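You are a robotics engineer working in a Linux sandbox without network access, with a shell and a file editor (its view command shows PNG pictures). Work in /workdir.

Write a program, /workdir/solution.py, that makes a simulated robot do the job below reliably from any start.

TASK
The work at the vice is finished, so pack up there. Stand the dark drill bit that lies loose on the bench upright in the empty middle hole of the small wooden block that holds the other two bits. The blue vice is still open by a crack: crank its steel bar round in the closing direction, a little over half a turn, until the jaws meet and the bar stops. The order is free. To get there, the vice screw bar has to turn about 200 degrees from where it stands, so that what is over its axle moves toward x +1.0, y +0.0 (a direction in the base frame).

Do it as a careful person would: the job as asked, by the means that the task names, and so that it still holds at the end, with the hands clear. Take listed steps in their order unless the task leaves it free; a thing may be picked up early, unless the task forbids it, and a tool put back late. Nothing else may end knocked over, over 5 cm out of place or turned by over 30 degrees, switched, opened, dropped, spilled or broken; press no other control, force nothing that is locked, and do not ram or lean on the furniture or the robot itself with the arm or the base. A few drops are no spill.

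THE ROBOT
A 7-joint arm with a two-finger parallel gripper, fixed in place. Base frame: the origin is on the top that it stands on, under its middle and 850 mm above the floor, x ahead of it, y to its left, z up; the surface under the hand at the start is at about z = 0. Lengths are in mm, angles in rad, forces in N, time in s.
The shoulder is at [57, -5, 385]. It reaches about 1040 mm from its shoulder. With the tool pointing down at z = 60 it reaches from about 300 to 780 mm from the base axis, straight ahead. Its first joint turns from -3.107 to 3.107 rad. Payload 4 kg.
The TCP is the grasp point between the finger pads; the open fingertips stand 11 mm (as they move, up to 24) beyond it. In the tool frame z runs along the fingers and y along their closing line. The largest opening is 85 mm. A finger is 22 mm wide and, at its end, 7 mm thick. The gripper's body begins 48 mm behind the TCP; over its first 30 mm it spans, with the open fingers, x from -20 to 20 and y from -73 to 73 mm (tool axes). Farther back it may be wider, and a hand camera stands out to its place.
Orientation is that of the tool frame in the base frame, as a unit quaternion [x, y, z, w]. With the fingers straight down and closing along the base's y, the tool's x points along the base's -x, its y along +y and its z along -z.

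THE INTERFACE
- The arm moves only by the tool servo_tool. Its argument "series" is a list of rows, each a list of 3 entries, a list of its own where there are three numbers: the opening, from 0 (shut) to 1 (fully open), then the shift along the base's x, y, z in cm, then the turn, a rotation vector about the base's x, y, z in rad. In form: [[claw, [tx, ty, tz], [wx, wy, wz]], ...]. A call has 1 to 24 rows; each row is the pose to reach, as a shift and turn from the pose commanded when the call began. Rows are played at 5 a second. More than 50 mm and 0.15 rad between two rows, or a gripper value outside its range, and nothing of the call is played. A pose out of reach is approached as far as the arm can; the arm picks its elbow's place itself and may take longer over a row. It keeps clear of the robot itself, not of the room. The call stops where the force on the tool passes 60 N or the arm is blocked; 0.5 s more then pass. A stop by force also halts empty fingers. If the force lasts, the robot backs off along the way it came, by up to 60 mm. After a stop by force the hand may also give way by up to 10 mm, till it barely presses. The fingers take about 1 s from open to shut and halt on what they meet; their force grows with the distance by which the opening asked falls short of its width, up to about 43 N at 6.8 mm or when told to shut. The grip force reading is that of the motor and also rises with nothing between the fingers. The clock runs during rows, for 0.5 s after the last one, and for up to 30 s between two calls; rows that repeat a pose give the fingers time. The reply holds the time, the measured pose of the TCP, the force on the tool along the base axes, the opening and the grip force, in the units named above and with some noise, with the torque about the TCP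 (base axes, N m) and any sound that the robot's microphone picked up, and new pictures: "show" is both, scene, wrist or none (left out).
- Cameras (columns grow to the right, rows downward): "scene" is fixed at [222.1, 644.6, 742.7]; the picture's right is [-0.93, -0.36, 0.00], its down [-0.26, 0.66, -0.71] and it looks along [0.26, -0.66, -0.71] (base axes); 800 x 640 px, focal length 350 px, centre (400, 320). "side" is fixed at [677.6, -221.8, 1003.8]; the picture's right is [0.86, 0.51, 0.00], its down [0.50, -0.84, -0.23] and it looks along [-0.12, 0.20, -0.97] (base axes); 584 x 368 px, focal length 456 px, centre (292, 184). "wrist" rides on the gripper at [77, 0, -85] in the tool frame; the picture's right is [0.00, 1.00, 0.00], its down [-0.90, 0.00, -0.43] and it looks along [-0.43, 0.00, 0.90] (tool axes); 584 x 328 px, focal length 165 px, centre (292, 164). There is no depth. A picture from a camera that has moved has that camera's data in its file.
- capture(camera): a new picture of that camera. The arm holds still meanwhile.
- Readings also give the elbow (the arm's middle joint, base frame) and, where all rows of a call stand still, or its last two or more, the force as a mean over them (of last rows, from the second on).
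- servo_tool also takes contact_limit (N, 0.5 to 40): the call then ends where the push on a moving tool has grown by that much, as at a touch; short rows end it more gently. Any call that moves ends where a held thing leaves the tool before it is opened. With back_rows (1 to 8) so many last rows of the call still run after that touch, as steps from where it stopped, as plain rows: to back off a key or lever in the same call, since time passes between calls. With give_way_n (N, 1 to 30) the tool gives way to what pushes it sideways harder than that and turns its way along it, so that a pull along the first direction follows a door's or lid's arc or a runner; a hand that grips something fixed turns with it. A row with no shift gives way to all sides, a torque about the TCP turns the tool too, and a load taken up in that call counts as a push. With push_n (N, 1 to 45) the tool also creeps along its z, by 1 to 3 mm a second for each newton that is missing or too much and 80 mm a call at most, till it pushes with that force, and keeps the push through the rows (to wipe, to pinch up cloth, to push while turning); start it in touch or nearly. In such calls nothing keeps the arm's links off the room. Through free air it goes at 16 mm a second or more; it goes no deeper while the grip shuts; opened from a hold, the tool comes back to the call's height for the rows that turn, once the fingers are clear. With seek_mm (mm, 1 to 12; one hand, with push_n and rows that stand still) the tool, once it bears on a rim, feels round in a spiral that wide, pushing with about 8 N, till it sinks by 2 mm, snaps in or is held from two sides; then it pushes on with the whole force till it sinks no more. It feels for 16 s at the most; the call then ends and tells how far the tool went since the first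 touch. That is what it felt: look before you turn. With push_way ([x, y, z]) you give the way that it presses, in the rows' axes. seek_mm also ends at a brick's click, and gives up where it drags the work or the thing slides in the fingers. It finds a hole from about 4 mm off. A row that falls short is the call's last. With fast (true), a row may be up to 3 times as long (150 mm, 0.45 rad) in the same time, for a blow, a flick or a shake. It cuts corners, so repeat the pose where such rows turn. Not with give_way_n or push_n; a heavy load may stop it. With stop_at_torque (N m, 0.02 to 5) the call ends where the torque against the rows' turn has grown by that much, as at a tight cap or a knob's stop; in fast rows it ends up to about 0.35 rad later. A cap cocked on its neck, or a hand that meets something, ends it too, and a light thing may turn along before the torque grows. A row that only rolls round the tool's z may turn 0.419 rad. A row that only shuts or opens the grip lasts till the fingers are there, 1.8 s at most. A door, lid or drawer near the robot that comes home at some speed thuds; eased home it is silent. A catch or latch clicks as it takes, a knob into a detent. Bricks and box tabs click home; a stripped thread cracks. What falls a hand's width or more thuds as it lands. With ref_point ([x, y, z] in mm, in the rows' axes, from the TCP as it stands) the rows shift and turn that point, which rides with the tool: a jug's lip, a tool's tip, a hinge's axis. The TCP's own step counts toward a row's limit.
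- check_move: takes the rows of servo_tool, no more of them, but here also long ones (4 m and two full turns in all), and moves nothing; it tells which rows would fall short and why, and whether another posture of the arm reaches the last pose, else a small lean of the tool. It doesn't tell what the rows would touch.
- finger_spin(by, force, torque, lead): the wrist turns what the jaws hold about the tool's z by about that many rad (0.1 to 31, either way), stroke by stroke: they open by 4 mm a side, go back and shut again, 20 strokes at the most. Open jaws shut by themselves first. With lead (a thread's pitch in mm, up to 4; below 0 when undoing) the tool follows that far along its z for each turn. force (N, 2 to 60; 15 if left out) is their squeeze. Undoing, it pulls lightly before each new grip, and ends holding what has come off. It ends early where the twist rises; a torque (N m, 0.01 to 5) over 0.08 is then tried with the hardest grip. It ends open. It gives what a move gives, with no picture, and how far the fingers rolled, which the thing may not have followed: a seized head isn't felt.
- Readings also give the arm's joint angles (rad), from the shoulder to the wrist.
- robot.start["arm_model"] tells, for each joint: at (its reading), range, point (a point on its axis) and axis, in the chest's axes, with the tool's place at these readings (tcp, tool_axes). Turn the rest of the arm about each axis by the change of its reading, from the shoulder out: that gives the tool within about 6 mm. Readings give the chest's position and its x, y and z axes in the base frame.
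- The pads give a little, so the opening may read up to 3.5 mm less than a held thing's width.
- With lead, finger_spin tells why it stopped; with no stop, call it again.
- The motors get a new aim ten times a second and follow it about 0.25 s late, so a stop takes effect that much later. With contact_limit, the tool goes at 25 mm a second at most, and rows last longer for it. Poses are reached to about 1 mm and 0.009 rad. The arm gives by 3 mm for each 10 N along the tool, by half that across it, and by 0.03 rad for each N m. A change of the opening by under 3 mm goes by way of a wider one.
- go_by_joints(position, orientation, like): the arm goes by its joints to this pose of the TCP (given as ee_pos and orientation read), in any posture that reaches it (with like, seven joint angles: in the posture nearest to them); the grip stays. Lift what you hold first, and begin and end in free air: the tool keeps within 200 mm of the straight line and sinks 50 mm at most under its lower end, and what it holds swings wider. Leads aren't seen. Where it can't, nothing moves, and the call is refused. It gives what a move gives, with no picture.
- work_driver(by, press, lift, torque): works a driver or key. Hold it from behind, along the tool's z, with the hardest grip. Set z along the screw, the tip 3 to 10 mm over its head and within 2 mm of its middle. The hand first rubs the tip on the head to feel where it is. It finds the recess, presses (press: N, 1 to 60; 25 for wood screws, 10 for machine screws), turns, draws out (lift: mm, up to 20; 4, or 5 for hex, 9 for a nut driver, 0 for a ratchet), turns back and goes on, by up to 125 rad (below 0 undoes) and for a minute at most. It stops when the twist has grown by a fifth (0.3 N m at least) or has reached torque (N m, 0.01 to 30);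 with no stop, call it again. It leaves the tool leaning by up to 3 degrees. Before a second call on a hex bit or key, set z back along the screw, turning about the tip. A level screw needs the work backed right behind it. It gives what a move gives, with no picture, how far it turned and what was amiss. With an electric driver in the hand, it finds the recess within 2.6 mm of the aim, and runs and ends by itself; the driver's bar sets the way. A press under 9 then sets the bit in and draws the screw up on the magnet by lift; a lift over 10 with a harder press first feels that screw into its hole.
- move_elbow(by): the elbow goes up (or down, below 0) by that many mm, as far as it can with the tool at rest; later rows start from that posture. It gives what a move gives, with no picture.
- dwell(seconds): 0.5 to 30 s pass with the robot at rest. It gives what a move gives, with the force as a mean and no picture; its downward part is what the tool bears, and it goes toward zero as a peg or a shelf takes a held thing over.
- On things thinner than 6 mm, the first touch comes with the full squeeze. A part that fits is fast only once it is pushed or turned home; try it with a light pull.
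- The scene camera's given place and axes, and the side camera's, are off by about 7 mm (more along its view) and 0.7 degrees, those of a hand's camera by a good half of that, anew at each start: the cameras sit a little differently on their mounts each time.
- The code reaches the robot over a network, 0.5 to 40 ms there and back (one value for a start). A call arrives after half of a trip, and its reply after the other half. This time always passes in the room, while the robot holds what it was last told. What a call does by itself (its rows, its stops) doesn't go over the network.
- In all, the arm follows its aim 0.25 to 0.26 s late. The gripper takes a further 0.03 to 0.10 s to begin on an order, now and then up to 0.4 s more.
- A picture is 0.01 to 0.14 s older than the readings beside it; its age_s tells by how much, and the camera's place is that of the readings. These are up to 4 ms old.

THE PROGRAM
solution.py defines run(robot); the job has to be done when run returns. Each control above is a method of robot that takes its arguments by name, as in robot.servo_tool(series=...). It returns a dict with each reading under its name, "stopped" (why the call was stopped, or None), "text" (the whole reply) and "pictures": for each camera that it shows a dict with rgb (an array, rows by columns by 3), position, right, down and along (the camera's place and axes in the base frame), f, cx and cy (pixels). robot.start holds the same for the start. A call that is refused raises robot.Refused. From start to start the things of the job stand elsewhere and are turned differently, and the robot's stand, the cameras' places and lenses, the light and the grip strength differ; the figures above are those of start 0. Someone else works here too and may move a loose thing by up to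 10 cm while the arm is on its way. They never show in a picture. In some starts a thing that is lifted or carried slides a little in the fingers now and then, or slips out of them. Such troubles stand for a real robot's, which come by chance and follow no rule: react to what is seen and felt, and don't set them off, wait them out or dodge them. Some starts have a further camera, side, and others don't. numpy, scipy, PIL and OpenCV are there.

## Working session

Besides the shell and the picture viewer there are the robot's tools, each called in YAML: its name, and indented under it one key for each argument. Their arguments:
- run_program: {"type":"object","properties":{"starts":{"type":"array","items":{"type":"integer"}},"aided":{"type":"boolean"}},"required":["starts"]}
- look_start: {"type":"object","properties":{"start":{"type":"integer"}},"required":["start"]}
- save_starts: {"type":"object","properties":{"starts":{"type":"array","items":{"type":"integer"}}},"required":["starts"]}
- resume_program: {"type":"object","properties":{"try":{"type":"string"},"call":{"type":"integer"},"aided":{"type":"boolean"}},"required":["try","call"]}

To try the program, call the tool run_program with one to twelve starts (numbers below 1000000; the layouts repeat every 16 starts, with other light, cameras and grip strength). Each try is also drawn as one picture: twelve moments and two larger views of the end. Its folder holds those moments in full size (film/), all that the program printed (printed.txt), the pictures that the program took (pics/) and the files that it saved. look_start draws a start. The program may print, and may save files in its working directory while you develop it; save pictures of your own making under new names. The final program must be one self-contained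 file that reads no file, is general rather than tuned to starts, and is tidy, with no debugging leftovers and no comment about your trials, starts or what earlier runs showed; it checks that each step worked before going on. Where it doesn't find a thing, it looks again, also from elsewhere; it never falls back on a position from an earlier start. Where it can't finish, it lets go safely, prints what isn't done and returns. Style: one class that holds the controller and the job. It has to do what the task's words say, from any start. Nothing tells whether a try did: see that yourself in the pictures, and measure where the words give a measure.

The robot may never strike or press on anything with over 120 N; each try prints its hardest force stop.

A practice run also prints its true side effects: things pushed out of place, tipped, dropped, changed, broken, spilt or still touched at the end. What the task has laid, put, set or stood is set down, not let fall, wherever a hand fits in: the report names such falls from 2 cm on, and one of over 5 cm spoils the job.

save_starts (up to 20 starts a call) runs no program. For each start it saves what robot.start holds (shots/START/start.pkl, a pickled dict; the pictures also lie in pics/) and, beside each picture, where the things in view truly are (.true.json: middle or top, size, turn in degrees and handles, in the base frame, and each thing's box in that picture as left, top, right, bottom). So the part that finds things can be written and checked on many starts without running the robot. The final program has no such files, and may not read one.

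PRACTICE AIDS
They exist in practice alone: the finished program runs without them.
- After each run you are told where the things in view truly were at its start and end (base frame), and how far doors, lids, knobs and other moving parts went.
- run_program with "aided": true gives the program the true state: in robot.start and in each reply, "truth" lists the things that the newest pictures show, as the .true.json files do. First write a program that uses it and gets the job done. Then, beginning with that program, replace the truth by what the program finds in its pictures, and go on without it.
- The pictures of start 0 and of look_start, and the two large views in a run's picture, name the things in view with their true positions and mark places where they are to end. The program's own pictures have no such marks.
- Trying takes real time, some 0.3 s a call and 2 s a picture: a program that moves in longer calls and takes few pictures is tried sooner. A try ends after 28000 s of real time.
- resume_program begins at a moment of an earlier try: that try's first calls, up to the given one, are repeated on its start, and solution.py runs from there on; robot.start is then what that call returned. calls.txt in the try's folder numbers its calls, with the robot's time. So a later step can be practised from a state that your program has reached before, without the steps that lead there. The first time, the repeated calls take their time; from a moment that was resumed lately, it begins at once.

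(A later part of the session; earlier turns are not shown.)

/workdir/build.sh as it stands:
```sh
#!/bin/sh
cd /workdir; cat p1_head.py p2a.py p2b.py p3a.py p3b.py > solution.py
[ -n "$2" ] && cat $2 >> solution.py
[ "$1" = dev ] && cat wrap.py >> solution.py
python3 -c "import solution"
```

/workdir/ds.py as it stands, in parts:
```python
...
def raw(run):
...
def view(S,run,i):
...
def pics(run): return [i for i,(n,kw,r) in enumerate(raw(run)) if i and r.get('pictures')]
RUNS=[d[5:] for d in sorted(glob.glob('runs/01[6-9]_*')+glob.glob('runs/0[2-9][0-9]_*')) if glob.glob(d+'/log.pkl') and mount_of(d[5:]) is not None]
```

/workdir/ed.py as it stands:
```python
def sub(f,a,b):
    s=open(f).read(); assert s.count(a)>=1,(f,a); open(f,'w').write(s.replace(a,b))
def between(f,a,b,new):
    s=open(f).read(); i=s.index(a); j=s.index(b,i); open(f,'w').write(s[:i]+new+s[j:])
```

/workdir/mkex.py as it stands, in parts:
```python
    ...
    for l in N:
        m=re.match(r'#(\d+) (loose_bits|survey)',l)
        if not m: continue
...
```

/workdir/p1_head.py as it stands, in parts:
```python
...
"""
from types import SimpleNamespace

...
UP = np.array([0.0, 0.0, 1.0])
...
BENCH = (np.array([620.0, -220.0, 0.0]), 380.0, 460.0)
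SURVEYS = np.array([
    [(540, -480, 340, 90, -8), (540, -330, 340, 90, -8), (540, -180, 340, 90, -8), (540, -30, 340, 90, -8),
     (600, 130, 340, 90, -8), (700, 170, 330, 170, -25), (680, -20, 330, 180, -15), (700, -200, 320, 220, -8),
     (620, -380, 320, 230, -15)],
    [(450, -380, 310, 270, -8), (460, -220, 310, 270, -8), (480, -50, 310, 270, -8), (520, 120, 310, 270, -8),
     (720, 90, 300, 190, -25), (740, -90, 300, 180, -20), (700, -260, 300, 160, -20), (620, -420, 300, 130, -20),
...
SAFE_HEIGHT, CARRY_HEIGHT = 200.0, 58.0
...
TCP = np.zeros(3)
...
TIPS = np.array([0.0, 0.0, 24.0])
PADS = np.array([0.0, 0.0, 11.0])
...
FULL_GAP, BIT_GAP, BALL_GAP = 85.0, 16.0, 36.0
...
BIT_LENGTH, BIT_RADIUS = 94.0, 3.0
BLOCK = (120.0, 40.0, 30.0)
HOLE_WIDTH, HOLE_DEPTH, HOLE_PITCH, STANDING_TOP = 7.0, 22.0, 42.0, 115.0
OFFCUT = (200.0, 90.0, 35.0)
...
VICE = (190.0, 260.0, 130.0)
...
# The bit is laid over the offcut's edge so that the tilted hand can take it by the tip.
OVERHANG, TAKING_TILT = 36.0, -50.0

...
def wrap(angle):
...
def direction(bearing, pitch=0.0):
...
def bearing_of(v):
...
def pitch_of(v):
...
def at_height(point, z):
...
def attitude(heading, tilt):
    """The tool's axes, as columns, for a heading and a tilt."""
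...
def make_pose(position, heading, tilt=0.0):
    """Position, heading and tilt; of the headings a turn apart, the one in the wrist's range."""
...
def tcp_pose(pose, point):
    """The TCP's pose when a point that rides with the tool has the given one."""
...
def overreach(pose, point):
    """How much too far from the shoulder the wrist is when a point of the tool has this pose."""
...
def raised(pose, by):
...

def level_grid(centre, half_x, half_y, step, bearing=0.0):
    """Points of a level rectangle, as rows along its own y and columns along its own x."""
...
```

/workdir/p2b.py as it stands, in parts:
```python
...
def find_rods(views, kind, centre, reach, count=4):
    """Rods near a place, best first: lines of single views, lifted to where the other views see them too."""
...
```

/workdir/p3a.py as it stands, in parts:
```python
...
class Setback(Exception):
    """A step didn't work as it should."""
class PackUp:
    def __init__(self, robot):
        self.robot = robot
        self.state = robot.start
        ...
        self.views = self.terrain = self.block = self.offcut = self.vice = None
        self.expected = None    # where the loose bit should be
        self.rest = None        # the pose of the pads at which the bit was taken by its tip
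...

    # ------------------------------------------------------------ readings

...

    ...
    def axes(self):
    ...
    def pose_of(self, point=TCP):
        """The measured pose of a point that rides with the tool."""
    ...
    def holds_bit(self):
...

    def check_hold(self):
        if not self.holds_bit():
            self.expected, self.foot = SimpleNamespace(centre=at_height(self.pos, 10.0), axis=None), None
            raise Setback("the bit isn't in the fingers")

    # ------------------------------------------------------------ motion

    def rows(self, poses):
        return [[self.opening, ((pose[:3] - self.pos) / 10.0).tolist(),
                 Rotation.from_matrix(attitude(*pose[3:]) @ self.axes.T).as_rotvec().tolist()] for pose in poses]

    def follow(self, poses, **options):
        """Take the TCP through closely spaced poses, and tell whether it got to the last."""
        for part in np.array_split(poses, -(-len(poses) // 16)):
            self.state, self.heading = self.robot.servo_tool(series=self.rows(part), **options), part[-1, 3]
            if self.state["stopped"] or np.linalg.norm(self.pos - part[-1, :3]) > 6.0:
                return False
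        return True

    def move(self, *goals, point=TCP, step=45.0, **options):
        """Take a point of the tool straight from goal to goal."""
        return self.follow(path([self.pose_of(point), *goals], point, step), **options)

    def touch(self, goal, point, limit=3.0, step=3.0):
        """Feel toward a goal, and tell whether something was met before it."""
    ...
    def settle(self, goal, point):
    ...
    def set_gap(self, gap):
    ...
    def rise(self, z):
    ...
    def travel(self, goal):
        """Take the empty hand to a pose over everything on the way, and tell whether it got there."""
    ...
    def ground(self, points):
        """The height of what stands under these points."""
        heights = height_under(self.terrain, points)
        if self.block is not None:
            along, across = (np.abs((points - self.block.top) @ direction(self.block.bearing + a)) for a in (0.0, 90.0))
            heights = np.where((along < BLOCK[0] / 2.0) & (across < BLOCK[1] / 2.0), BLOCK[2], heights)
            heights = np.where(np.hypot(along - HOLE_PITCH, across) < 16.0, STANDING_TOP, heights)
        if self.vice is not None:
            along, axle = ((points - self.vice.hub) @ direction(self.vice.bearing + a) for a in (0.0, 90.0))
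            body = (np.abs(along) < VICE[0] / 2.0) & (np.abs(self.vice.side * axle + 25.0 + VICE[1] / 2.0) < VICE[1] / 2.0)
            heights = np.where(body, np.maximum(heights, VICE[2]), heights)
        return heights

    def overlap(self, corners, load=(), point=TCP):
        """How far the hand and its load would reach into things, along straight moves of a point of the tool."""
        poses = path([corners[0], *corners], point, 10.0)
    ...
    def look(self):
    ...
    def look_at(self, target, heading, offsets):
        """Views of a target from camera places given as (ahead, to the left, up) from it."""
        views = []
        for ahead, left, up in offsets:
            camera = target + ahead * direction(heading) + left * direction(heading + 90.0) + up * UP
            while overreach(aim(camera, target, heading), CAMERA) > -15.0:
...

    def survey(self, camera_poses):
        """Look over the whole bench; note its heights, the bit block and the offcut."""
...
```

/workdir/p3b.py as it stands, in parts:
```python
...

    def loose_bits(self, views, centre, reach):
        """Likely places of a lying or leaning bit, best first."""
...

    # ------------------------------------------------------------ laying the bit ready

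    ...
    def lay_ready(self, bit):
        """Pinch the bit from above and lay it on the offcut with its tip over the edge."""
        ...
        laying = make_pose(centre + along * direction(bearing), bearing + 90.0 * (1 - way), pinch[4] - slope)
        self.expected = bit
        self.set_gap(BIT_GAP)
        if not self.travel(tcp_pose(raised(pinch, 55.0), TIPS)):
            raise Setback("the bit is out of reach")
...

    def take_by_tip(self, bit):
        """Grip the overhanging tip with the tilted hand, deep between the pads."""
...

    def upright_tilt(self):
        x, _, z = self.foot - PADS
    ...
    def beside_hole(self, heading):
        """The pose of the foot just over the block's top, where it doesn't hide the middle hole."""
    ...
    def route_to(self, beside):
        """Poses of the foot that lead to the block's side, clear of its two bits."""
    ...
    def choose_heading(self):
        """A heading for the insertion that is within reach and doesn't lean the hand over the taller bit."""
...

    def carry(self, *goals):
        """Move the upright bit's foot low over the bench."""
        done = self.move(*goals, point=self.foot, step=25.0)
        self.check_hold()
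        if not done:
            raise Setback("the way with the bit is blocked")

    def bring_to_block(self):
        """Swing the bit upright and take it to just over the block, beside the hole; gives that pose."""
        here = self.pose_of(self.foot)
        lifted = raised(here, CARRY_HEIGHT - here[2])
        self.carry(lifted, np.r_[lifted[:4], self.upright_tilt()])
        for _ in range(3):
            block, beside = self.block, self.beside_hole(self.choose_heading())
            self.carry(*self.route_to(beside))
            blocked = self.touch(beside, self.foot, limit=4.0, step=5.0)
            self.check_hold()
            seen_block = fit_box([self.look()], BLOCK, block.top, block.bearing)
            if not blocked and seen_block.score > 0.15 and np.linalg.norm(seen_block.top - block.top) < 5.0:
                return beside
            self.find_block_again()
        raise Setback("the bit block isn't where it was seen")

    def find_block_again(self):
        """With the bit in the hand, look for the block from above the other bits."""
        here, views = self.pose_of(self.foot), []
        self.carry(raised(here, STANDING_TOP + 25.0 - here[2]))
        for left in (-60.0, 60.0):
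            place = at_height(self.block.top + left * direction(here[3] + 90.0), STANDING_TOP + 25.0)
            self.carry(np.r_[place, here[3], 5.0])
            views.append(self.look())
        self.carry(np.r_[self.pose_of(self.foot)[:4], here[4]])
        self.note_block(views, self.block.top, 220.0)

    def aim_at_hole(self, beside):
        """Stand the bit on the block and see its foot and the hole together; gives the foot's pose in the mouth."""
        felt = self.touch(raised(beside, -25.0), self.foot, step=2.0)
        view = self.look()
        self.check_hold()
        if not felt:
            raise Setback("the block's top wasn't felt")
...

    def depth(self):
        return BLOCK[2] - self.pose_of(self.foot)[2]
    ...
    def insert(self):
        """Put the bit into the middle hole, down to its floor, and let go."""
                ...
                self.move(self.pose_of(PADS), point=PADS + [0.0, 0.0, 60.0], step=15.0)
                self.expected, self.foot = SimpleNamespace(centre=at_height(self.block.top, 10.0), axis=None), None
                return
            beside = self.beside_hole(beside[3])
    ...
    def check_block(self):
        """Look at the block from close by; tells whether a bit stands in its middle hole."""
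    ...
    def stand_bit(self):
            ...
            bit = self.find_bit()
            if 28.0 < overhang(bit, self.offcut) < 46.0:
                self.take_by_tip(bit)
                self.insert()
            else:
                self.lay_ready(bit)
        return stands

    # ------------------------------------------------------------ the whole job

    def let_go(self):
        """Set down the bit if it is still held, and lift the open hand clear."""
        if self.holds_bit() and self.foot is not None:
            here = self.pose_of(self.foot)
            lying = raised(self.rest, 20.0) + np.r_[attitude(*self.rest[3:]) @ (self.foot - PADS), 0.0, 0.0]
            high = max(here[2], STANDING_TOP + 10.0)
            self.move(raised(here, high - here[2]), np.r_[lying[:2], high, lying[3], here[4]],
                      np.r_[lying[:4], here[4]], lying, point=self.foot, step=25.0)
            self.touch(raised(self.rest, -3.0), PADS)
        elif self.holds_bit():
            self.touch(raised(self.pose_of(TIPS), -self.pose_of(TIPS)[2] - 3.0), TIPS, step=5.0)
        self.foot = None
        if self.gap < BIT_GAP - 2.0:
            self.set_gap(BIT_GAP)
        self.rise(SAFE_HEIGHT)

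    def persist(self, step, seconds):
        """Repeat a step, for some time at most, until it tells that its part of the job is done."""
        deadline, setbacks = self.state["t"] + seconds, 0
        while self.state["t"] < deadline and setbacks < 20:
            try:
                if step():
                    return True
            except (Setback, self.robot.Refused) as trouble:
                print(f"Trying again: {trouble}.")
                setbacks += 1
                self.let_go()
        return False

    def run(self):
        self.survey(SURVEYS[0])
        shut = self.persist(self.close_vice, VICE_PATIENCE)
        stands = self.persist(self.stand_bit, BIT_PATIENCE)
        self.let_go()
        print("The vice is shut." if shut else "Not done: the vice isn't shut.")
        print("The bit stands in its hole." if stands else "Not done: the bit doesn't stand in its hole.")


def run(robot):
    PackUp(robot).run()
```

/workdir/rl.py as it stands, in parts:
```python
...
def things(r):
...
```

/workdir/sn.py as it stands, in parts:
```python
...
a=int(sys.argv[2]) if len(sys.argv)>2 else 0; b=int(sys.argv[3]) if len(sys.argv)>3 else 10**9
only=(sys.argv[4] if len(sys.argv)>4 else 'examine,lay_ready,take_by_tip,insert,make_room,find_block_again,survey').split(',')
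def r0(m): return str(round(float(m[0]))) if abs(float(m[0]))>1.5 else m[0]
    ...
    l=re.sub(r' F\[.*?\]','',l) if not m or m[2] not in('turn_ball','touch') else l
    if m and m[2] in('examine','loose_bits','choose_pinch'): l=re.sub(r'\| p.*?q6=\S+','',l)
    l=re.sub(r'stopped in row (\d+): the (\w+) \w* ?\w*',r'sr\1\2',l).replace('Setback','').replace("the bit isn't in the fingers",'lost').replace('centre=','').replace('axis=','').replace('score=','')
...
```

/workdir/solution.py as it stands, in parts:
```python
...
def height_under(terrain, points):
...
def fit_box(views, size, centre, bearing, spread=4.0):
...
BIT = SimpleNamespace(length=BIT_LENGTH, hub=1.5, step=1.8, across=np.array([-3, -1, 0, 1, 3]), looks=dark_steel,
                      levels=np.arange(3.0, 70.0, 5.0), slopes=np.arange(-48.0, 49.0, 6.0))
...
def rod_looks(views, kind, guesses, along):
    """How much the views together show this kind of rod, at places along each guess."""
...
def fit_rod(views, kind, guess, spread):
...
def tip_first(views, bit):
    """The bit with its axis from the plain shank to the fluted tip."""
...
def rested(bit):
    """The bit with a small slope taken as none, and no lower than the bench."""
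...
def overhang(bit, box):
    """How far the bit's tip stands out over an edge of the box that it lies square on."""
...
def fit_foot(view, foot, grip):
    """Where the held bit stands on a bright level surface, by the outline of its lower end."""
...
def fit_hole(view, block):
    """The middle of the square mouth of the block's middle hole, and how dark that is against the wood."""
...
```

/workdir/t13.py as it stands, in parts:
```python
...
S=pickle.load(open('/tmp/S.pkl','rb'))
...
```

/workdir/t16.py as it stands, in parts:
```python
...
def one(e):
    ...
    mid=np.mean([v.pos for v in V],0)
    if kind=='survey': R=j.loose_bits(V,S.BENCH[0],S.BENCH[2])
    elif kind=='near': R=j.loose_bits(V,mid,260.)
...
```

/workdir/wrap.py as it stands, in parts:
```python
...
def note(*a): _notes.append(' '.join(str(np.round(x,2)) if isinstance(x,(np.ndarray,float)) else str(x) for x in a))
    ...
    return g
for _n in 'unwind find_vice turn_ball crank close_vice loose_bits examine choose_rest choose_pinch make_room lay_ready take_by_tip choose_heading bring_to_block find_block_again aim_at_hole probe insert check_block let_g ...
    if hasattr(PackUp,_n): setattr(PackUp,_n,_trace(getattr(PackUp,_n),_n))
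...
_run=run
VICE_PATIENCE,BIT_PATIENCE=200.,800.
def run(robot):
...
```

```bash
cd /workdir && cat > t7.py <<'E'
from t16 import *
def job(run):
    N=open(f'runs/{run}/notes.txt').read(); m=re.search(r'#(\d+) find_vice',N)
    if not m: return
    P=[i for i in pics(run) if i<=int(m[1])][9:]; c=np.array(things(raw(run)[0][2])['vice screw bar']['handles'][0])
    V=[view(S,run,i) for i in P]; o=run+f' {len(V)}'
    for W in (V[:3],V[:6]):
        R=S.find_rods(W,S.BAR,c+[10,10,0],130.); o+=' |'+' '.join(f" {(r.guess-np.r_[c,0,0]).round(1)} s{r.score:.2f}" for r in R[:2])
    return o
np.set_printoptions(suppress=True,linewidth=200)
with Pool(2) as p: print('\n'.join(x for x in p.map(job,RUNS) if x))
E
time python3 t7.py
```

```text
016_start0 6 | [-0.4 -0.   0.1 -0.2 19.4] s0.43  [-95.2  -0.  -30.9  -0.2  20.2] s0.21 | [-0.1  0.2 -0.6 -0.5 21.2] s0.45  [  98.1    0.6   27.7 -179.3  -12.7] s0.23
016_start2 6 | [-0.3  0.5  1.3 -0.1 20. ] s0.40  [ 51.6  -0.   37.8   0.7 -40. ] s0.22 | [-0.   0.2  1.7 -0.1 18.9] s0.45  [-90.6   0.9 -31.7  -0.8  22. ] s0.21
016_start3 6 | [-1.1 -0.5  1.6  0.  20.2] s0.42  [-92.8  -0.5 -25.6   0.1  10.5] s0.20 | [-0.9 -0.5 -0.3 -0.3 21.8] s0.43  [ 94.2  -2.5  40.1 177.4 -27.2] s0.22
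016_start6 6 | [ 5.3 -0.1  1.6 -0.  17.8] s0.41  [ 95.5  -6.   22.2 145.3  43.9] s0.20 | [ 5.2 -0.2  1.5  0.  18.2] s0.43  [-0.9  1.6  2.9  2.2 23.2] s0.33
016_start7 5 | [  0.5  -0.8   1.6 180.  -18.6] s0.41  [-96.   -0.8 -24.4   0.3   6.4] s0.20 | [  2.2  -0.7   2.4 179.9 -18.8] s0.42  [-54.9   0.4  28.8   3.2  81.8] s0.25
016_start9 6 | [-0.4  0.1 -0.3 -0.2 19.9] s0.43  [-92.1   0.4 -30.7  -0.2  14.3] s0.20 | [-0.4  0.   0.2 -0.3 19.6] s0.47  [-0.1  0.  -0.1 -0.3 20.1] s0.47
017_start1 6 | [-0.7 -0.3  1.8 -0.  19.3] s0.42  [-97.   -1.9 -25.7   2.1  10.1] s0.20 | [-0.3 -0.4  1.7  0.1 18.8] s0.46  [ 59.7   0.7  44.9   1.9 -54.3] s0.22
017_start11 6 | [  -1.    -0.4    0.6 -180.   -19.4] s0.43  [ 52.7   2.9   6.1  22.7 -52.9] s0.18 | [-0.7 -0.4  0.7 -0.1 19.3] s0.46  [ 64.7  -0.3  16.6   0.3 -63.6] s0.20
017_start2 6 | [-0.4  0.3  1.2 -0.1 19.4] s0.42  [-95.7   0.3 -29.7   0.7  12. ] s0.20 | [-0.5  0.2  1.8 -0.  18.7] s0.45  [ 64.5   0.1  21.3   1.  -60.9] s0.21
017_start4 6 | [ 2.4 -0.2  0.8  0.1 17.3] s0.39  [-20.7   4.  -22.2   6.2  -3.2] s0.17 | [ 1.1 -0.1 -0.8  0.4 17.1] s0.43  [ 50.1  -1.4  31.8   1.6 -51.8] s0.22
017_start7 5 | [   0.4   -0.6    1.5 -180.   -19. ] s0.41  [-98.7  -1.2 -17.1   0.8   2.3] s0.18 | [ 0.5 -0.6  1.8  0.  19.2] s0.43  [-45.1   1.4  35.6   4.4  73.9] s0.22
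real	0m14.427s
user	0m25.631s
sys	0m0.840s
```

```bash
cd /workdir && python3 - <<'E'
from ed import *
# --- controller
between('p3a.py',"        self.expected = None ","    # ------------------------------------------------------------ readings",'''        self.random = np.random.default_rng(0)
        self.expected = None    # where the loose bit should be
        self.foot = None        # the shank's end in the tool frame, while the bit is held by its tip
        self.trail = []         # poses that the foot has passed since the bit was taken by its tip

''')
between('p3a.py',"    def check_hold","    # ------------------------------------------------------------ motion",'''    def check_hold(self):
        if not self.holds_bit():
            self.lose_track()
            raise Setback("the bit isn't in the fingers")

    def lose_track(self):
        """Note that the bit has left the hand, somewhere about here."""
        self.expected, self.foot = SimpleNamespace(centre=at_height(self.pos, 10.0), axis=None), None

''')
between('p3a.py',"    def rows(","    def move(",'''    def rows(self, poses):
        """Rows for these poses, led by a few more if the first is too far from where the tool is."""
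        turns = [Rotation.from_matrix(attitude(*pose[3:]) @ self.axes.T).as_rotvec() for pose in poses]
        steps = np.c_[(poses[:, :3] - self.pos) / 10.0, turns]
        lead = int(max(np.linalg.norm(steps[0, :3]) / 4.8, np.linalg.norm(steps[0, 3:]) / 0.14))
        steps = np.r_[np.linspace(0.0, steps[0], min(lead, 24 - len(poses)) + 2)[1:-1], steps]
        return [[self.opening, step[:3].tolist(), step[3:].tolist()] for step in steps]

    def follow(self, poses, **options):
        """Take the TCP through closely spaced poses, and tell whether it got to the last."""
        for part in np.array_split(poses, -(-len(poses) // 16)):
            self.state, self.heading = self.robot.servo_tool(series=self.rows(part), **options), part[-1, 3]
            if self.state["stopped"] or np.linalg.norm(self.pos - part[-1, :3]) > 6.0:
                return False
        return True

''')
sub('p3a.py','''        heights = height_under(self.terrain, points)
        if self.block is not None:
            along, across = (np.abs((points - self.block.top) @ direction(self.block.bearing + a)) for a in (0.0, 90.0))
            heights = np.where((along < BLOCK[0] / 2.0) & (across < BLOCK[1] / 2.0), BLOCK[2], heights)
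            heights = np.where(np.hypot(along - HOLE_PITCH, across) < 16.0, STANDING_TOP, heights)
        if self.vice is not None:
            along, axle = ((points - self.vice.hub) @ direction(self.vice.bearing + a) for a in (0.0, 90.0))
            body = (np.abs(along) < VICE[0] / 2.0) & (np.abs(self.vice.side * axle + 25.0 + VICE[1] / 2.0) < VICE[1] / 2.0)
            heights = np.where(body, np.maximum(heights, VICE[2]), heights)
        return heights
''','''        heights = height_under(self.terrain, points)
        for box in (self.offcut, self.block):
            if box is not None:
                heights = np.where(within(points, box.top, box.bearing, box.size), box.top[2], heights)
        if self.block is not None:
            for way in (1, -1):
                stand = self.block.top + way * HOLE_PITCH * direction(self.block.bearing)
                heights = np.where(np.linalg.norm((points - stand)[..., :2], axis=-1) < 16.0, STANDING_TOP, heights)
        if self.vice is not None:
            middle = self.vice.hub - self.vice.side * (25.0 + VICE[1] / 2.0) * direction(self.vice.bearing + 90.0)
            heights = np.maximum(heights, VICE[2] * within(points, middle, self.vice.bearing, VICE))
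        return heights
''')
sub('p1_head.py','''def level_grid''','''def within(points, middle, bearing, size):
    """Which points are over or under a level rectangle."""
    along, across = (np.abs((points - middle) @ direction(bearing + turn)) for turn in (0.0, 90.0))
    return (along < size[0] / 2.0) & (across < size[1] / 2.0)


def level_grid''')
sub('p3a.py','''        """Views of a target from camera places given as (ahead, to the left, up) from it."""
        views = []
        for ahead, left, up in offsets:
''','''        """Views of a target from about these places (ahead, to the left, up), never twice quite the same."""
        views = []
        for ahead, left, up in offsets + self.random.uniform(-8.0, 8.0, np.shape(offsets)):
''')
# --- finding
between('p3b.py','    def loose_bits','    # ------------------------------------------------------------ laying','''    def lying_bits(self, views, centre, reach):
        """Likely places of a bit that lies or leans, best first."""
        rods = find_rods(views, BIT, at_height(centre, 10.0), reach, count=6)
        return [rod for rod in rods if rod.score > 0.27 and rod.centre[2] > -5.0 and abs(pitch_of(rod.axis)) < 56.0]

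    def upright_bit(self, views, centre, reach):
        """The likeliest place of a bit that stands on its end, other than the block's own two."""
        feet = level_grid(centre, reach, reach, 1.5).reshape(-1, 3)
        feet[:, 2] = self.ground(feet)
        guesses = np.c_[feet, np.zeros((len(feet), 2))] + [0.0, 0.0, BIT_LENGTH / 2.0, 0.0, 90.0]
        scores = rod_looks(views, BIT, guesses, np.linspace(-40.0, 40.0, 9)).mean(1) * (feet[:, 2] < 50.0)
        guess = guesses[scores.argmax()]
        return SimpleNamespace(centre=guess[:3], axis=UP, guess=guess, score=scores.max())

    def examine_lying(self, guess):
        """The bit as close views from both sides of it show it, if it lies near a guess."""
        offsets = [(-30.0, 55.0, 200.0), (40.0, 0.0, 200.0), (-30.0, -55.0, 200.0)]
        for _ in range(3):
            heading = bearing_of(guess.axis)
            heading = min((heading, heading + 180.0), key=lambda h: abs(wrap(h - bearing_of(guess.centre) - 150.0)))
            views = self.look_at(guess.centre, heading, offsets)
            rods = self.lying_bits(views, guess.centre, 140.0)
            if not rods or rods[0].score < 0.38:
                return None
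            near = np.linalg.norm(rods[0].centre - guess.centre) < 25.0 and abs(rods[0].axis @ guess.axis) > 0.85
            guess = rods[0]
            if near:
                return rested(tip_first(views, guess)) if guess.score > 0.48 else None
        return None

    def examine_upright(self, guess):
        """The bit as low views from three sides show it, if it stands near a guess."""
        views = self.look_at(guess.centre, bearing_of(guess.centre) + 70.0,
                             [(-90.0, 110.0, 150.0), (-140.0, 0.0, 150.0), (-90.0, -110.0, 150.0)])
        rod = fit_rod(views, BIT, self.upright_bit(views, guess.centre, 15.0).guess, 1.0)
        return SimpleNamespace(centre=rod.centre, axis=UP) if rod.score > 0.35 and abs(rod.axis[2]) > 0.98 else None

    def guesses(self):
        """Places of the loose bit: where it is expected, round about there, then anywhere on the bench."""
        if self.expected is None:
            yield from self.lying_bits(self.views, BENCH[0], BENCH[2])[:3]
        else:
            if self.expected.axis is not None:
                yield self.expected
            place = self.expected.centre
            offsets = [(0.0, 90.0, 270.0), (-110.0, 0.0, 270.0), (0.0, -90.0, 270.0), (70.0, 0.0, 270.0)]
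            views = self.look_at(place, bearing_of(place) + 130.0, offsets)
            yield from self.lying_bits(views, place, 260.0)[:2]
            yield self.upright_bit(views, place, 75.0)
        for camera_poses in SURVEYS[::-1]:
            self.survey(camera_poses)
            yield from self.lying_bits(self.views, BENCH[0], BENCH[2])[:3]

    def find_bit(self):
        for guess in self.guesses():
            self.set_gap(BIT_GAP)
            bit = self.examine_upright(guess) if guess.axis[2] == 1.0 else self.examine_lying(guess)
            if bit is not None:
                self.expected = bit
                return bit
        raise Setback("the loose bit isn't to be seen")

''')
sub('p3b.py','''        self.expected = bit
        self.set_gap(BIT_GAP)
        if not self.travel(tcp_pose(raised(pinch''','''        if not self.travel(tcp_pose(raised(pinch''')
between('p3b.py','    def take_by_tip','    def upright_tilt','''    def choose_grip(self, bit):
        """The pose of the pads round the tip of a bit that stands upright or lies over the offcut's edge."""
        def cost(grip):
            cramped = max(self.overlap([grip], point=PADS) + 20.0, 0.0) + max(overreach(grip, PADS) + 15.0, 0.0)
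            return cramped + 0.1 * abs(abs(grip[3] - bearing_of(grip) - 180.0) - 100.0)

        if bit.axis[2] == 1.0:
            place = bit.centre + (BIT_LENGTH / 2.0 - TIP_HOLD) * UP
            return min((make_pose(place, heading, TAKING_TILT + 90.0) for heading in range(0, 360, 20)), key=cost)
        hold = min(overhang(bit, self.offcut) - 22.0, TIP_HOLD)
        return make_pose(bit.centre + (BIT_LENGTH / 2.0 - hold) * bit.axis, bearing_of(bit.axis), TAKING_TILT)

    def take_by_tip(self, bit):
        """Grip the bit's tip with the tilted hand, deep between the pads."""
        grip = self.choose_grip(bit)
        if not self.travel(tcp_pose(raised(grip, 45.0), PADS)):
            raise Setback("the bit's tip is out of reach")
        if self.touch(grip, PADS, limit=4.0, step=5.0):
            raise Setback("something is in the way of the bit's tip")
        self.settle(grip, PADS)
        self.set_gap(0.0)
        self.check_hold()
        self.foot = self.axes.T @ (bit.centre - bit.axis * BIT_LENGTH / 2.0 - self.pos) * [1.0, 0.0, 1.0]
        self.trail = [self.pose_of(self.foot)]

''')
between('p3b.py','    def carry','    def depth','''    def carry(self, *goals):
        """Move the held bit's foot from goal to goal."""
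        done = self.move(*goals, point=self.foot, step=25.0)
        self.check_hold()
        if not done:
            raise Setback("the way with the bit is blocked")

    def carry_on(self, *goals):
        """Carry the bit along a way that can be retraced."""
        for goal in goals:
            if np.abs(goal - self.trail[-1]).max() > 2.0:
                self.carry(goal)
                self.trail.append(goal)

    def bring_to_block(self):
        """Swing the bit upright and take it, low over the bench, to just beside the hole; gives that pose."""
        lifted = raised(self.trail[0], CARRY_HEIGHT - self.trail[0][2])
        self.carry_on(lifted, np.r_[lifted[:4], self.upright_tilt()])
        beside = self.beside_hole(self.choose_heading())
        self.carry_on(*self.route_to(beside))
        blocked = self.touch(beside, self.foot, limit=4.0, step=5.0)
        view = self.look()
        self.check_hold()
        block = fit_box([view], BLOCK, self.block.top, self.block.bearing)
        moved = np.linalg.norm(block.top - self.block.top) > 6.0
        if blocked or moved or block.score < 0.09 or fit_hole(view, block)[1] < 0.35:
            raise Setback("the bit block isn't where it was seen")
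        self.trail.append(beside)
        return beside

    def aim_at_hole(self, beside):
        """Stand the bit on the block and see its foot and the hole together; gives the foot's pose in the mouth."""
        felt = self.touch(raised(beside, -25.0), self.foot, step=2.0)
        view = self.look()
        self.check_hold()
        if not felt:
            raise Setback("the block's top wasn't felt")
        foot = fit_foot(view, at_height(self.pose_of(self.foot), BLOCK[2]), self.pose_of(PADS)[:3])
        self.foot = self.axes.T @ (foot - self.pos)
        self.block = fit_box([view], BLOCK, self.block.top, self.block.bearing, spread=2.0)
        self.block.top = fit_hole(view, self.block)[0]
        return np.r_[self.block.top, beside[3], self.upright_tilt()]

''')
sub('p3b.py','''                self.expected, self.foot = SimpleNamespace(centre=at_height(self.block.top, 10.0), axis=None), None
''','''                self.lose_track()
''')
sub('p3b.py','''            if 28.0 < overhang(bit, self.offcut) < 46.0:
                self.take_by_tip(bit)
                self.insert()
            else:
                self.lay_ready(bit)
        return stands''','''            if 28.0 < overhang(bit, self.offcut) < 46.0:
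                bit.centre[2] = OFFCUT[2] + BIT_RADIUS
            elif bit.axis[2] < 1.0:
                self.lay_ready(bit)
                return False
            self.take_by_tip(bit)
            self.insert()
            stands = self.check_block()
        return bool(stands)''')
between('p3b.py','    def let_go','def run(robot)','''    def let_go(self):
        """Set the bit down if it is still held, back along its way if that is known, and lift the hand clear."""
        if self.holds_bit() and self.foot is not None:
            self.move(raised(self.pose_of(self.foot), max(self.depth() + 5.0, 0.0)), point=self.foot)
            for pose in self.trail[:0:-1]:
                self.move(pose, point=self.foot, step=25.0)
            self.touch(raised(self.trail[0], -3.0), self.foot)
            self.lose_track()
        elif self.holds_bit():
            self.touch(raised(self.pose_of(TIPS), -self.pose_of(TIPS)[2] - 3.0), TIPS, step=5.0)
            self.lose_track()
        if self.gap < BIT_GAP - 2.0:
            self.set_gap(BIT_GAP)
        self.rise(SAFE_HEIGHT)

    def persist(self, step, seconds):
        """Repeat a step, for some time at most, until it tells that its part of the job is done."""
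        deadline, setbacks = self.state["t"] + seconds, 0
        while self.state["t"] < deadline and setbacks < 20:
            try:
                self.let_go()
                if self.terrain is None:
                    self.survey(SURVEYS[setbacks % 2])
                if step():
                    return True
            except (Setback, self.robot.Refused) as trouble:
                print(f"Trying again: {trouble}.")
                setbacks += 1
        return False

    def run(self):
        shut = self.persist(self.close_vice, VICE_PATIENCE)
        stands = self.persist(self.stand_bit, BIT_PATIENCE)
        with suppress(self.robot.Refused):
            self.let_go()
        print("The vice is shut." if shut else "Not done: the vice isn't shut.")
        print("The bit stands in its hole." if stands else "Not done: the bit doesn't stand in its hole.")


''')
sub('p1_head.py','from types import','from contextlib import suppress\nfrom types import')
sub('p1_head.py','OVERHANG, TAKING_TILT = 36.0, -50.0','OVERHANG, TIP_HOLD, TAKING_TILT = 36.0, 14.0, -50.0')
sub('wrap.py','loose_bits examine ','lying_bits upright_bit examine_lying examine_upright choose_grip ')
sub('sn.py',"'examine,lay","'examine_lying,examine_upright,lay"); sub('sn.py',"in('examine','loose_bits',","in('examine_lying','examine_upright','lying_bits',")
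sub('t16.py','j.loose_bits','j.lying_bits'); sub('mkex.py','(loose_bits|survey)','(loose_bits|lying_bits|survey)')
E
./build.sh; grep -n "self.rest\b" solution.py; sed -n '/def stand_bit/,/def let_go/p' p3b.py
```

```text
    def stand_bit(self):
        """One step toward the bit standing in its hole; tells whether it stands there."""
        self.set_gap(BIT_GAP)
        stands = self.sight(self.check_block)
        if stands is None:
            raise Setback("the bit block isn't to be seen")
        if not stands:
            if self.sight(self.find_offcut) is None:
                raise Setback("there is nothing to lay the bit on")
            bit = self.find_bit()
            if 28.0 < overhang(bit, self.offcut) < 46.0:
                bit.centre[2] = OFFCUT[2] + BIT_RADIUS
            elif bit.axis[2] < 1.0:
                self.lay_ready(bit)
                return False
            self.take_by_tip(bit)
            self.insert()
            stands = self.check_block()
        return bool(stands)

    # ------------------------------------------------------------ the whole job

    def let_go(self):
```

```bash
cd /workdir && cat > xscen.py <<'E'

# dev: staged mishaps
_S={'list':None}
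def _next(self):
    if _S['list'] is None:
        k=int(abs(self.block.top[0])+abs(self.block.top[1]))//7
        base=['flush','on_offcut','retrace','by_block','on_block']
        _S['list']=base[k%5:]+base[:k%5]; note('SCEN',_S['list'])
    return _S['list'][0] if _S['list'] else None
def _stand(self):
    note('STAGE',_S['list'].pop(0))
    self.touch(raised(self.pose_of(self.foot),-self.pose_of(self.foot)[2]-5),self.foot,limit=1.5,step=3.)
    self.set_gap(BIT_GAP); self.move(self.pose_of(PADS),point=PADS+[0,0,60.],step=15.); self.set_gap(0.); self.check_hold()
_ch=PackUp.choose_heading
def _ch2(self):
    if _next(self)=='on_offcut': _stand(self)
    h=_ch(self)
    if _next(self)=='by_block': self.carry_on(*self.route_to(self.beside_hole(h))); _stand(self)
    return h
PackUp.choose_heading=_ch2
_ah=PackUp.aim_at_hole
def _ah2(self,beside):
    if _next(self)=='on_block': _stand(self)
    m=_ah(self,beside)
    if _next(self) is not None:
        if _next(self)=='retrace': _S['list'].pop(0)
        note('STAGE retrace'); raise Setback('staged')
    return m
PackUp.aim_at_hole=_ah2
_cr=PackUp.choose_rest
def _cr2(self,bit):
    if _next(self)=='flush':
        note('STAGE',_S['list'].pop(0)); o=self.offcut; n=direction(o.bearing+90); n=n*np.sign(n[1])
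        return o.top+n*49.5+[20,0,0],o.bearing
    return _cr(self,bit)
PackUp.choose_rest=_cr2
_oh=overhang
def overhang(bit,box): return 0. if _S['list'] and _S['list'][0]=='flush' else _oh(bit,box)
PackUp.close_vice=lambda self: True
E
sed -i 's/VICE_PATIENCE,BIT_PATIENCE=200.,800./VICE_PATIENCE,BIT_PATIENCE=200.,950./' wrap.py; ./build.sh dev xscen.py
```

```text
(no output)
```

run_program:
  starts: [10,9,12,8]
  aided: true

```text
start 10: the program ran to its end; ended at 1170 s after 1033 calls; force stops 0; side effects: none; picture: runs/019_start10/film.png
truly, at the start (base frame, mm): medium drill bit middle [651.0, -28.0, 3.0], turned 180.0 degrees; bit block slot top [531.0, -310.0, 7.0], turned -94.0 degrees; vice screw bar middle [830.0, 198.0, 46.0], turned to 200.0 degrees (shut 0.0, open 200.0); thick drill bit middle [528.0, -352.0, 61.0], turned -94.0 degrees; marked pine block middle [500.0, -140.0, 18.0], turned -176.0 degrees; drill bit block middle [531.0, -310.0, 15.0], turned -94.0 degrees; cardboard box lid middle [265.0, -248.0, 76.0], turned -175.0 degrees; wire wheel middle [700.0, -280.0, 25.0], turned 180.0 degrees; timber batten middle [520.0, 50.0, 20.0], turned -178.0 degrees; rusty steel plate middle [760.0, -160.0, 6.0], turned 175.0 degrees
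truly, at the end (base frame, mm): medium drill bit middle [521.0, -91.0, 3.0], turned 94.0 degrees; bit block slot top [531.0, -310.0, 7.0], turned -94.0 degrees; vice screw bar middle [830.0, 198.0, 46.0], turned to 200.0 degrees (shut 0.0, open 200.0); rusty steel plate middle [760.0, -160.0, 6.0], turned 175.0 degrees; eye bolt middle [785.0, -265.0, 4.0], turned -75.0 degrees; wire wheel middle [700.0, -280.0, 25.0], turned 180.0 degrees; bolt middle [890.0, -260.0, 9.0], turned -152.0 degrees; coach bolt middle [820.0, -350.0, 12.0], turned -20.0 degrees; thin drill bit middle [534.0, -268.0, 49.0], turned -94.0 degrees; thick drill bit middle [528.0, -352.0, 61.0], turned -94.0 degrees; drill bit block middle [531.0, -310.0, 15.0], turned -94.0 degrees; marked pine block middle [500.0, -140.0, 18.0], turned -176.0 degrees; vice jaw middle [830.0, 123.0, 70.0], slid to 3.3 (shut 0.0, open 80.0); timber batten middle [520.0, 50.0, 20.0], turned -178.0 degrees
truly, parts that move: vice screw bar turns from 0 (shut) to 200 (open) degrees: 200 at the start, 200 to 200 on the way, 200 at the end; vice jaw slides from 0 (shut) to 80 (open) mm: 3.3 at the start, 3.3 to 3.3 on the way, 3.3 at the end; drill chuck turns from 0 (shut) to 360 (open) degrees: 0 at the start, 0 to 0 on the way, 0 at the end; battery carry handle turns from 0 (shut) to 95 (open) degrees: -0 at the start, -0 to -0 on the way, -0 at the end
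Trying again: the loose bit isn't to be seen.
Trying again: the loose bit isn't to be seen.
Trying again: the loose bit isn't to be seen.
Trying again: the loose bit isn't to be seen.
Trying again: the loose bit isn't to be seen.
The vice is shut.
Not done: the bit doesn't stand in its hole.

start 9: the program ran to its end; ended at 1038 s after 877 calls; force stops 0; side effects: none; picture: runs/019_start9/film.png
truly, at the start (base frame, mm): medium drill bit middle [601.0, -28.0, 3.0], turned 180.0 degrees; bit block slot top [445.0, -325.0, 7.0], turned 163.0 degrees; vice screw bar middle [780.0, 198.0, 46.0], turned to 200.0 degrees (shut 0.0, open 200.0); timber batten middle [470.0, 50.0, 20.0], turned -178.0 degrees; vice jaw middle [780.0, 124.0, 70.0], slid to 3.3 (shut 0.0, open 80.0)
truly, at the end (base frame, mm): medium drill bit middle [471.0, -87.0, 3.0], turned -85.0 degrees; bit block slot top [445.0, -325.0, 7.0], turned 163.0 degrees; vice screw bar middle [780.0, 198.0, 46.0], turned to 200.0 degrees (shut 0.0, open 200.0); eye bolt middle [735.0, -265.0, 4.0], turned -75.0 degrees; coach bolt middle [770.0, -350.0, 12.0], turned -20.0 degrees; wire wheel middle [650.0, -280.0, 25.0], turned -180.0 degrees; bolt middle [840.0, -260.0, 9.0], turned -152.0 degrees; rusty steel plate middle [710.0, -160.0, 6.0], turned 175.0 degrees; drill bit block middle [445.0, -325.0, 15.0], turned 163.0 degrees; thick drill bit middle [405.0, -313.0, 61.0], turned 163.0 degrees; marked pine block middle [450.0, -140.0, 18.0], turned -176.0 degrees; vice jaw middle [780.0, 124.0, 70.0], slid to 3.3 (shut 0.0, open 80.0); white rag middle [436.0, -551.0, 22.0], its own corners [[548.0, -547.0, 3.0], [453.0, -629.0, 4.0], [314.0, -618.0, 3.0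], [401.0, -437.0, 3.0]], 31% lying open
truly, parts that move: vice screw bar turns from 0 (shut) to 200 (open) degrees: 200 at the start, 200 to 200 on the way, 200 at the end; vice jaw slides from 0 (shut) to 80 (open) mm: 3.3 at the start, 3.3 to 3.3 on the way, 3.3 at the end; drill chuck turns from 0 (shut) to 360 (open) degrees: 0 at the start, 0 to 0 on the way, 0 at the end; cream charger black clamp lever turns from 0 (shut) to 28 (open) degrees: -0 at the start, -0 to -0 on the way, -0 at the end; battery carry handle turns from 0 (shut) to 95 (open) degrees: -0 at the start, -0 to -0 on the way, -0 at the end
Trying again: the bit's tip is out of reach.
Trying again: the bit isn't in the fingers.
Trying again: the loose bit isn't to be seen.
Trying again: the loose bit isn't to be seen.
Trying again: the loose bit isn't to be seen.
The vice is shut.
Not done: the bit doesn't stand in its hole.

start 12: the program ran to its end; ended at 1046 s after 959 calls; force stops 0; side effects: none; picture: runs/019_start12/film.png
truly, at the start (base frame, mm): medium drill bit middle [651.0, -28.0, 3.0], turned 180.0 degrees; bit block slot top [484.0, -303.0, 7.0], turned 1.0 degrees; vice screw bar middle [830.0, 198.0, 46.0], turned to 200.0 degrees (shut 0.0, open 200.0); timber batten middle [520.0, 50.0, 20.0], turned -178.0 degrees; marked pine block middle [500.0, -140.0, 18.0], turned -176.0 degrees; vice jaw middle [830.0, 123.0, 70.0], slid to 3.3 (shut 0.0, open 80.0)
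truly, at the end (base frame, mm): medium drill bit middle [515.0, -90.0, 3.0], turned -87.0 degrees; bit block slot top [484.0, -303.0, 7.0], turned 1.0 degrees; vice screw bar middle [830.0, 198.0, 46.0], turned to 200.0 degrees (shut 0.0, open 200.0); eye bolt middle [785.0, -265.0, 4.0], turned -75.0 degrees; wire wheel middle [700.0, -280.0, 25.0], turned 180.0 degrees; coach bolt middle [820.0, -350.0, 12.0], turned -20.0 degrees; rusty steel plate middle [760.0, -160.0, 6.0], turned 175.0 degrees; bolt middle [890.0, -260.0, 9.0], turned -152.0 degrees; thick drill bit middle [526.0, -303.0, 61.0], turned 0.0 degrees; drill bit block middle [484.0, -303.0, 15.0], turned 1.0 degrees; marked pine block middle [500.0, -140.0, 18.0], turned -176.0 degrees; vice jaw middle [830.0, 123.0, 70.0], slid to 3.3 (shut 0.0, open 80.0); white rag middle [486.0, -551.0, 22.0], its own corners [[598.0, -547.0, 3.0], [503.0, -629.0, 4.0], [364.0, -619.0, 3.0], [451.0, -438.0, 3.0]], 31% lying open; timber batten middle [520.0, 50.0, 20.0], turned -178.0 degrees
truly, parts that move: vice screw bar turns from 0 (shut) to 200 (open) degrees: 200 at the start, 200 to 200 on the way, 200 at the end; vice jaw slides from 0 (shut) to 80 (open) mm: 3.3 at the start, 3.3 to 3.3 on the way, 3.3 at the end; drill chuck turns from 0 (shut) to 360 (open) degrees: 0 at the start, 0 to 0 on the way, 0 at the end; cream charger black clamp lever turns from 0 (shut) to 28 (open) degrees: -0 at the start, -0 to -0 on the way, -0 at the end; drill trigger slides from 0 (shut) to 7 (open) mm: -0 at the start, -0 to -0 on the way, -0 at the end; battery carry handle turns from 0 (shut) to 95 (open) degrees: -0 at the start, -0 to -0 on the way, -0 at the end; cream charger red clamp lever turns from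 0 (shut) to 28 (open) degrees: -0 at the start, -0 to -0 on the way, -0 at the end
Trying again: staged.
Trying again: the bit isn't in the fingers.
Trying again: the bit isn't in the fingers.
Trying again: staged.
Trying again: staged.
Trying again: staged.
Trying again: the loose bit isn't to be seen.
Trying again: the loose bit isn't to be seen.
The vice is shut.
Not done: the bit doesn't stand in its hole.

start 8: the program ran to its end; ended at 991 s after 996 calls; force stops 0; side effects: none; picture: runs/019_start8/film.png
truly, at the start (base frame, mm): medium drill bit middle [651.0, -28.0, 3.0], turned 180.0 degrees; bit block slot top [541.0, -292.0, 7.0], turned -170.0 degrees; vice screw bar middle [830.0, 198.0, 46.0], turned to 200.0 degrees (shut 0.0, open 200.0); timber batten middle [520.0, 50.0, 20.0], turned -178.0 degrees; vice jaw middle [830.0, 123.0, 70.0], slid to 3.3 (shut 0.0, open 80.0)
truly, at the end (base frame, mm): medium drill bit middle [452.0, -162.0, 82.0], turned 158.0 degrees; bit block slot top [541.0, -293.0, 7.0], turned -170.0 degrees; vice screw bar middle [830.0, 198.0, 46.0], turned to 200.0 degrees (shut 0.0, open 200.0); thick drill bit middle [500.0, -300.0, 61.0], turned -170.0 degrees; marked pine block middle [499.0, -148.0, 18.0], turned -179.0 degrees; drill bit block middle [541.0, -293.0, 15.0], turned -170.0 degrees; cardboard box lid middle [265.0, -248.0, 76.0], turned -175.0 degrees; timber batten middle [520.0, 50.0, 20.0], turned -178.0 degrees; wire wheel middle [700.0, -280.0, 25.0], turned 180.0 degrees; rusty steel plate middle [760.0, -160.0, 6.0], turned 175.0 degrees; eye bolt middle [785.0, -265.0, 4.0], turned -75.0 degrees; sealed battery middle [247.0, -492.0, 48.0], turned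 -179.0 degrees; white rag middle [486.0, -551.0, 22.0], its own corners [[598.0, -547.0, 3.0], [503.0, -629.0, 4.0], [364.0, -619.0, 3.0], [451.0, -438.0, 3.0]], 31% lying open; drill plug middle [92.0, -193.0, 21.0], turned 32.0 degrees; drill chuck middle [90.0, -254.0, 36.0], turned to 0.0 degrees (shut 0.0, open 360.0); coach bolt middle [820.0, -350.0, 12.0], turned -20.0 degrees
truly, parts that move: vice screw bar turns from 0 (shut) to 200 (open) degrees: 200 at the start, 200 to 200 on the way, 200 at the end; vice jaw slides from 0 (shut) to 80 (open) mm: 3.3 at the start, 3.3 to 3.3 on the way, 3.3 at the end; drill chuck turns from 0 (shut) to 360 (open) degrees: 0 at the start, 0 to 0 on the way, 0 at the end
Trying again: the bit isn't in the fingers.
Trying again: the bit isn't in the fingers.
Trying again: the bit isn't in the fingers.
Trying again: staged.
Trying again: staged.
Trying again: staged.
Trying again: staged.
Trying again: staged.
Trying again: there was no room for the fingers round the bit.
Trying again: the bit isn't in the fingers.
The vice is shut.
Not done: the bit doesn't stand in its hole.
```

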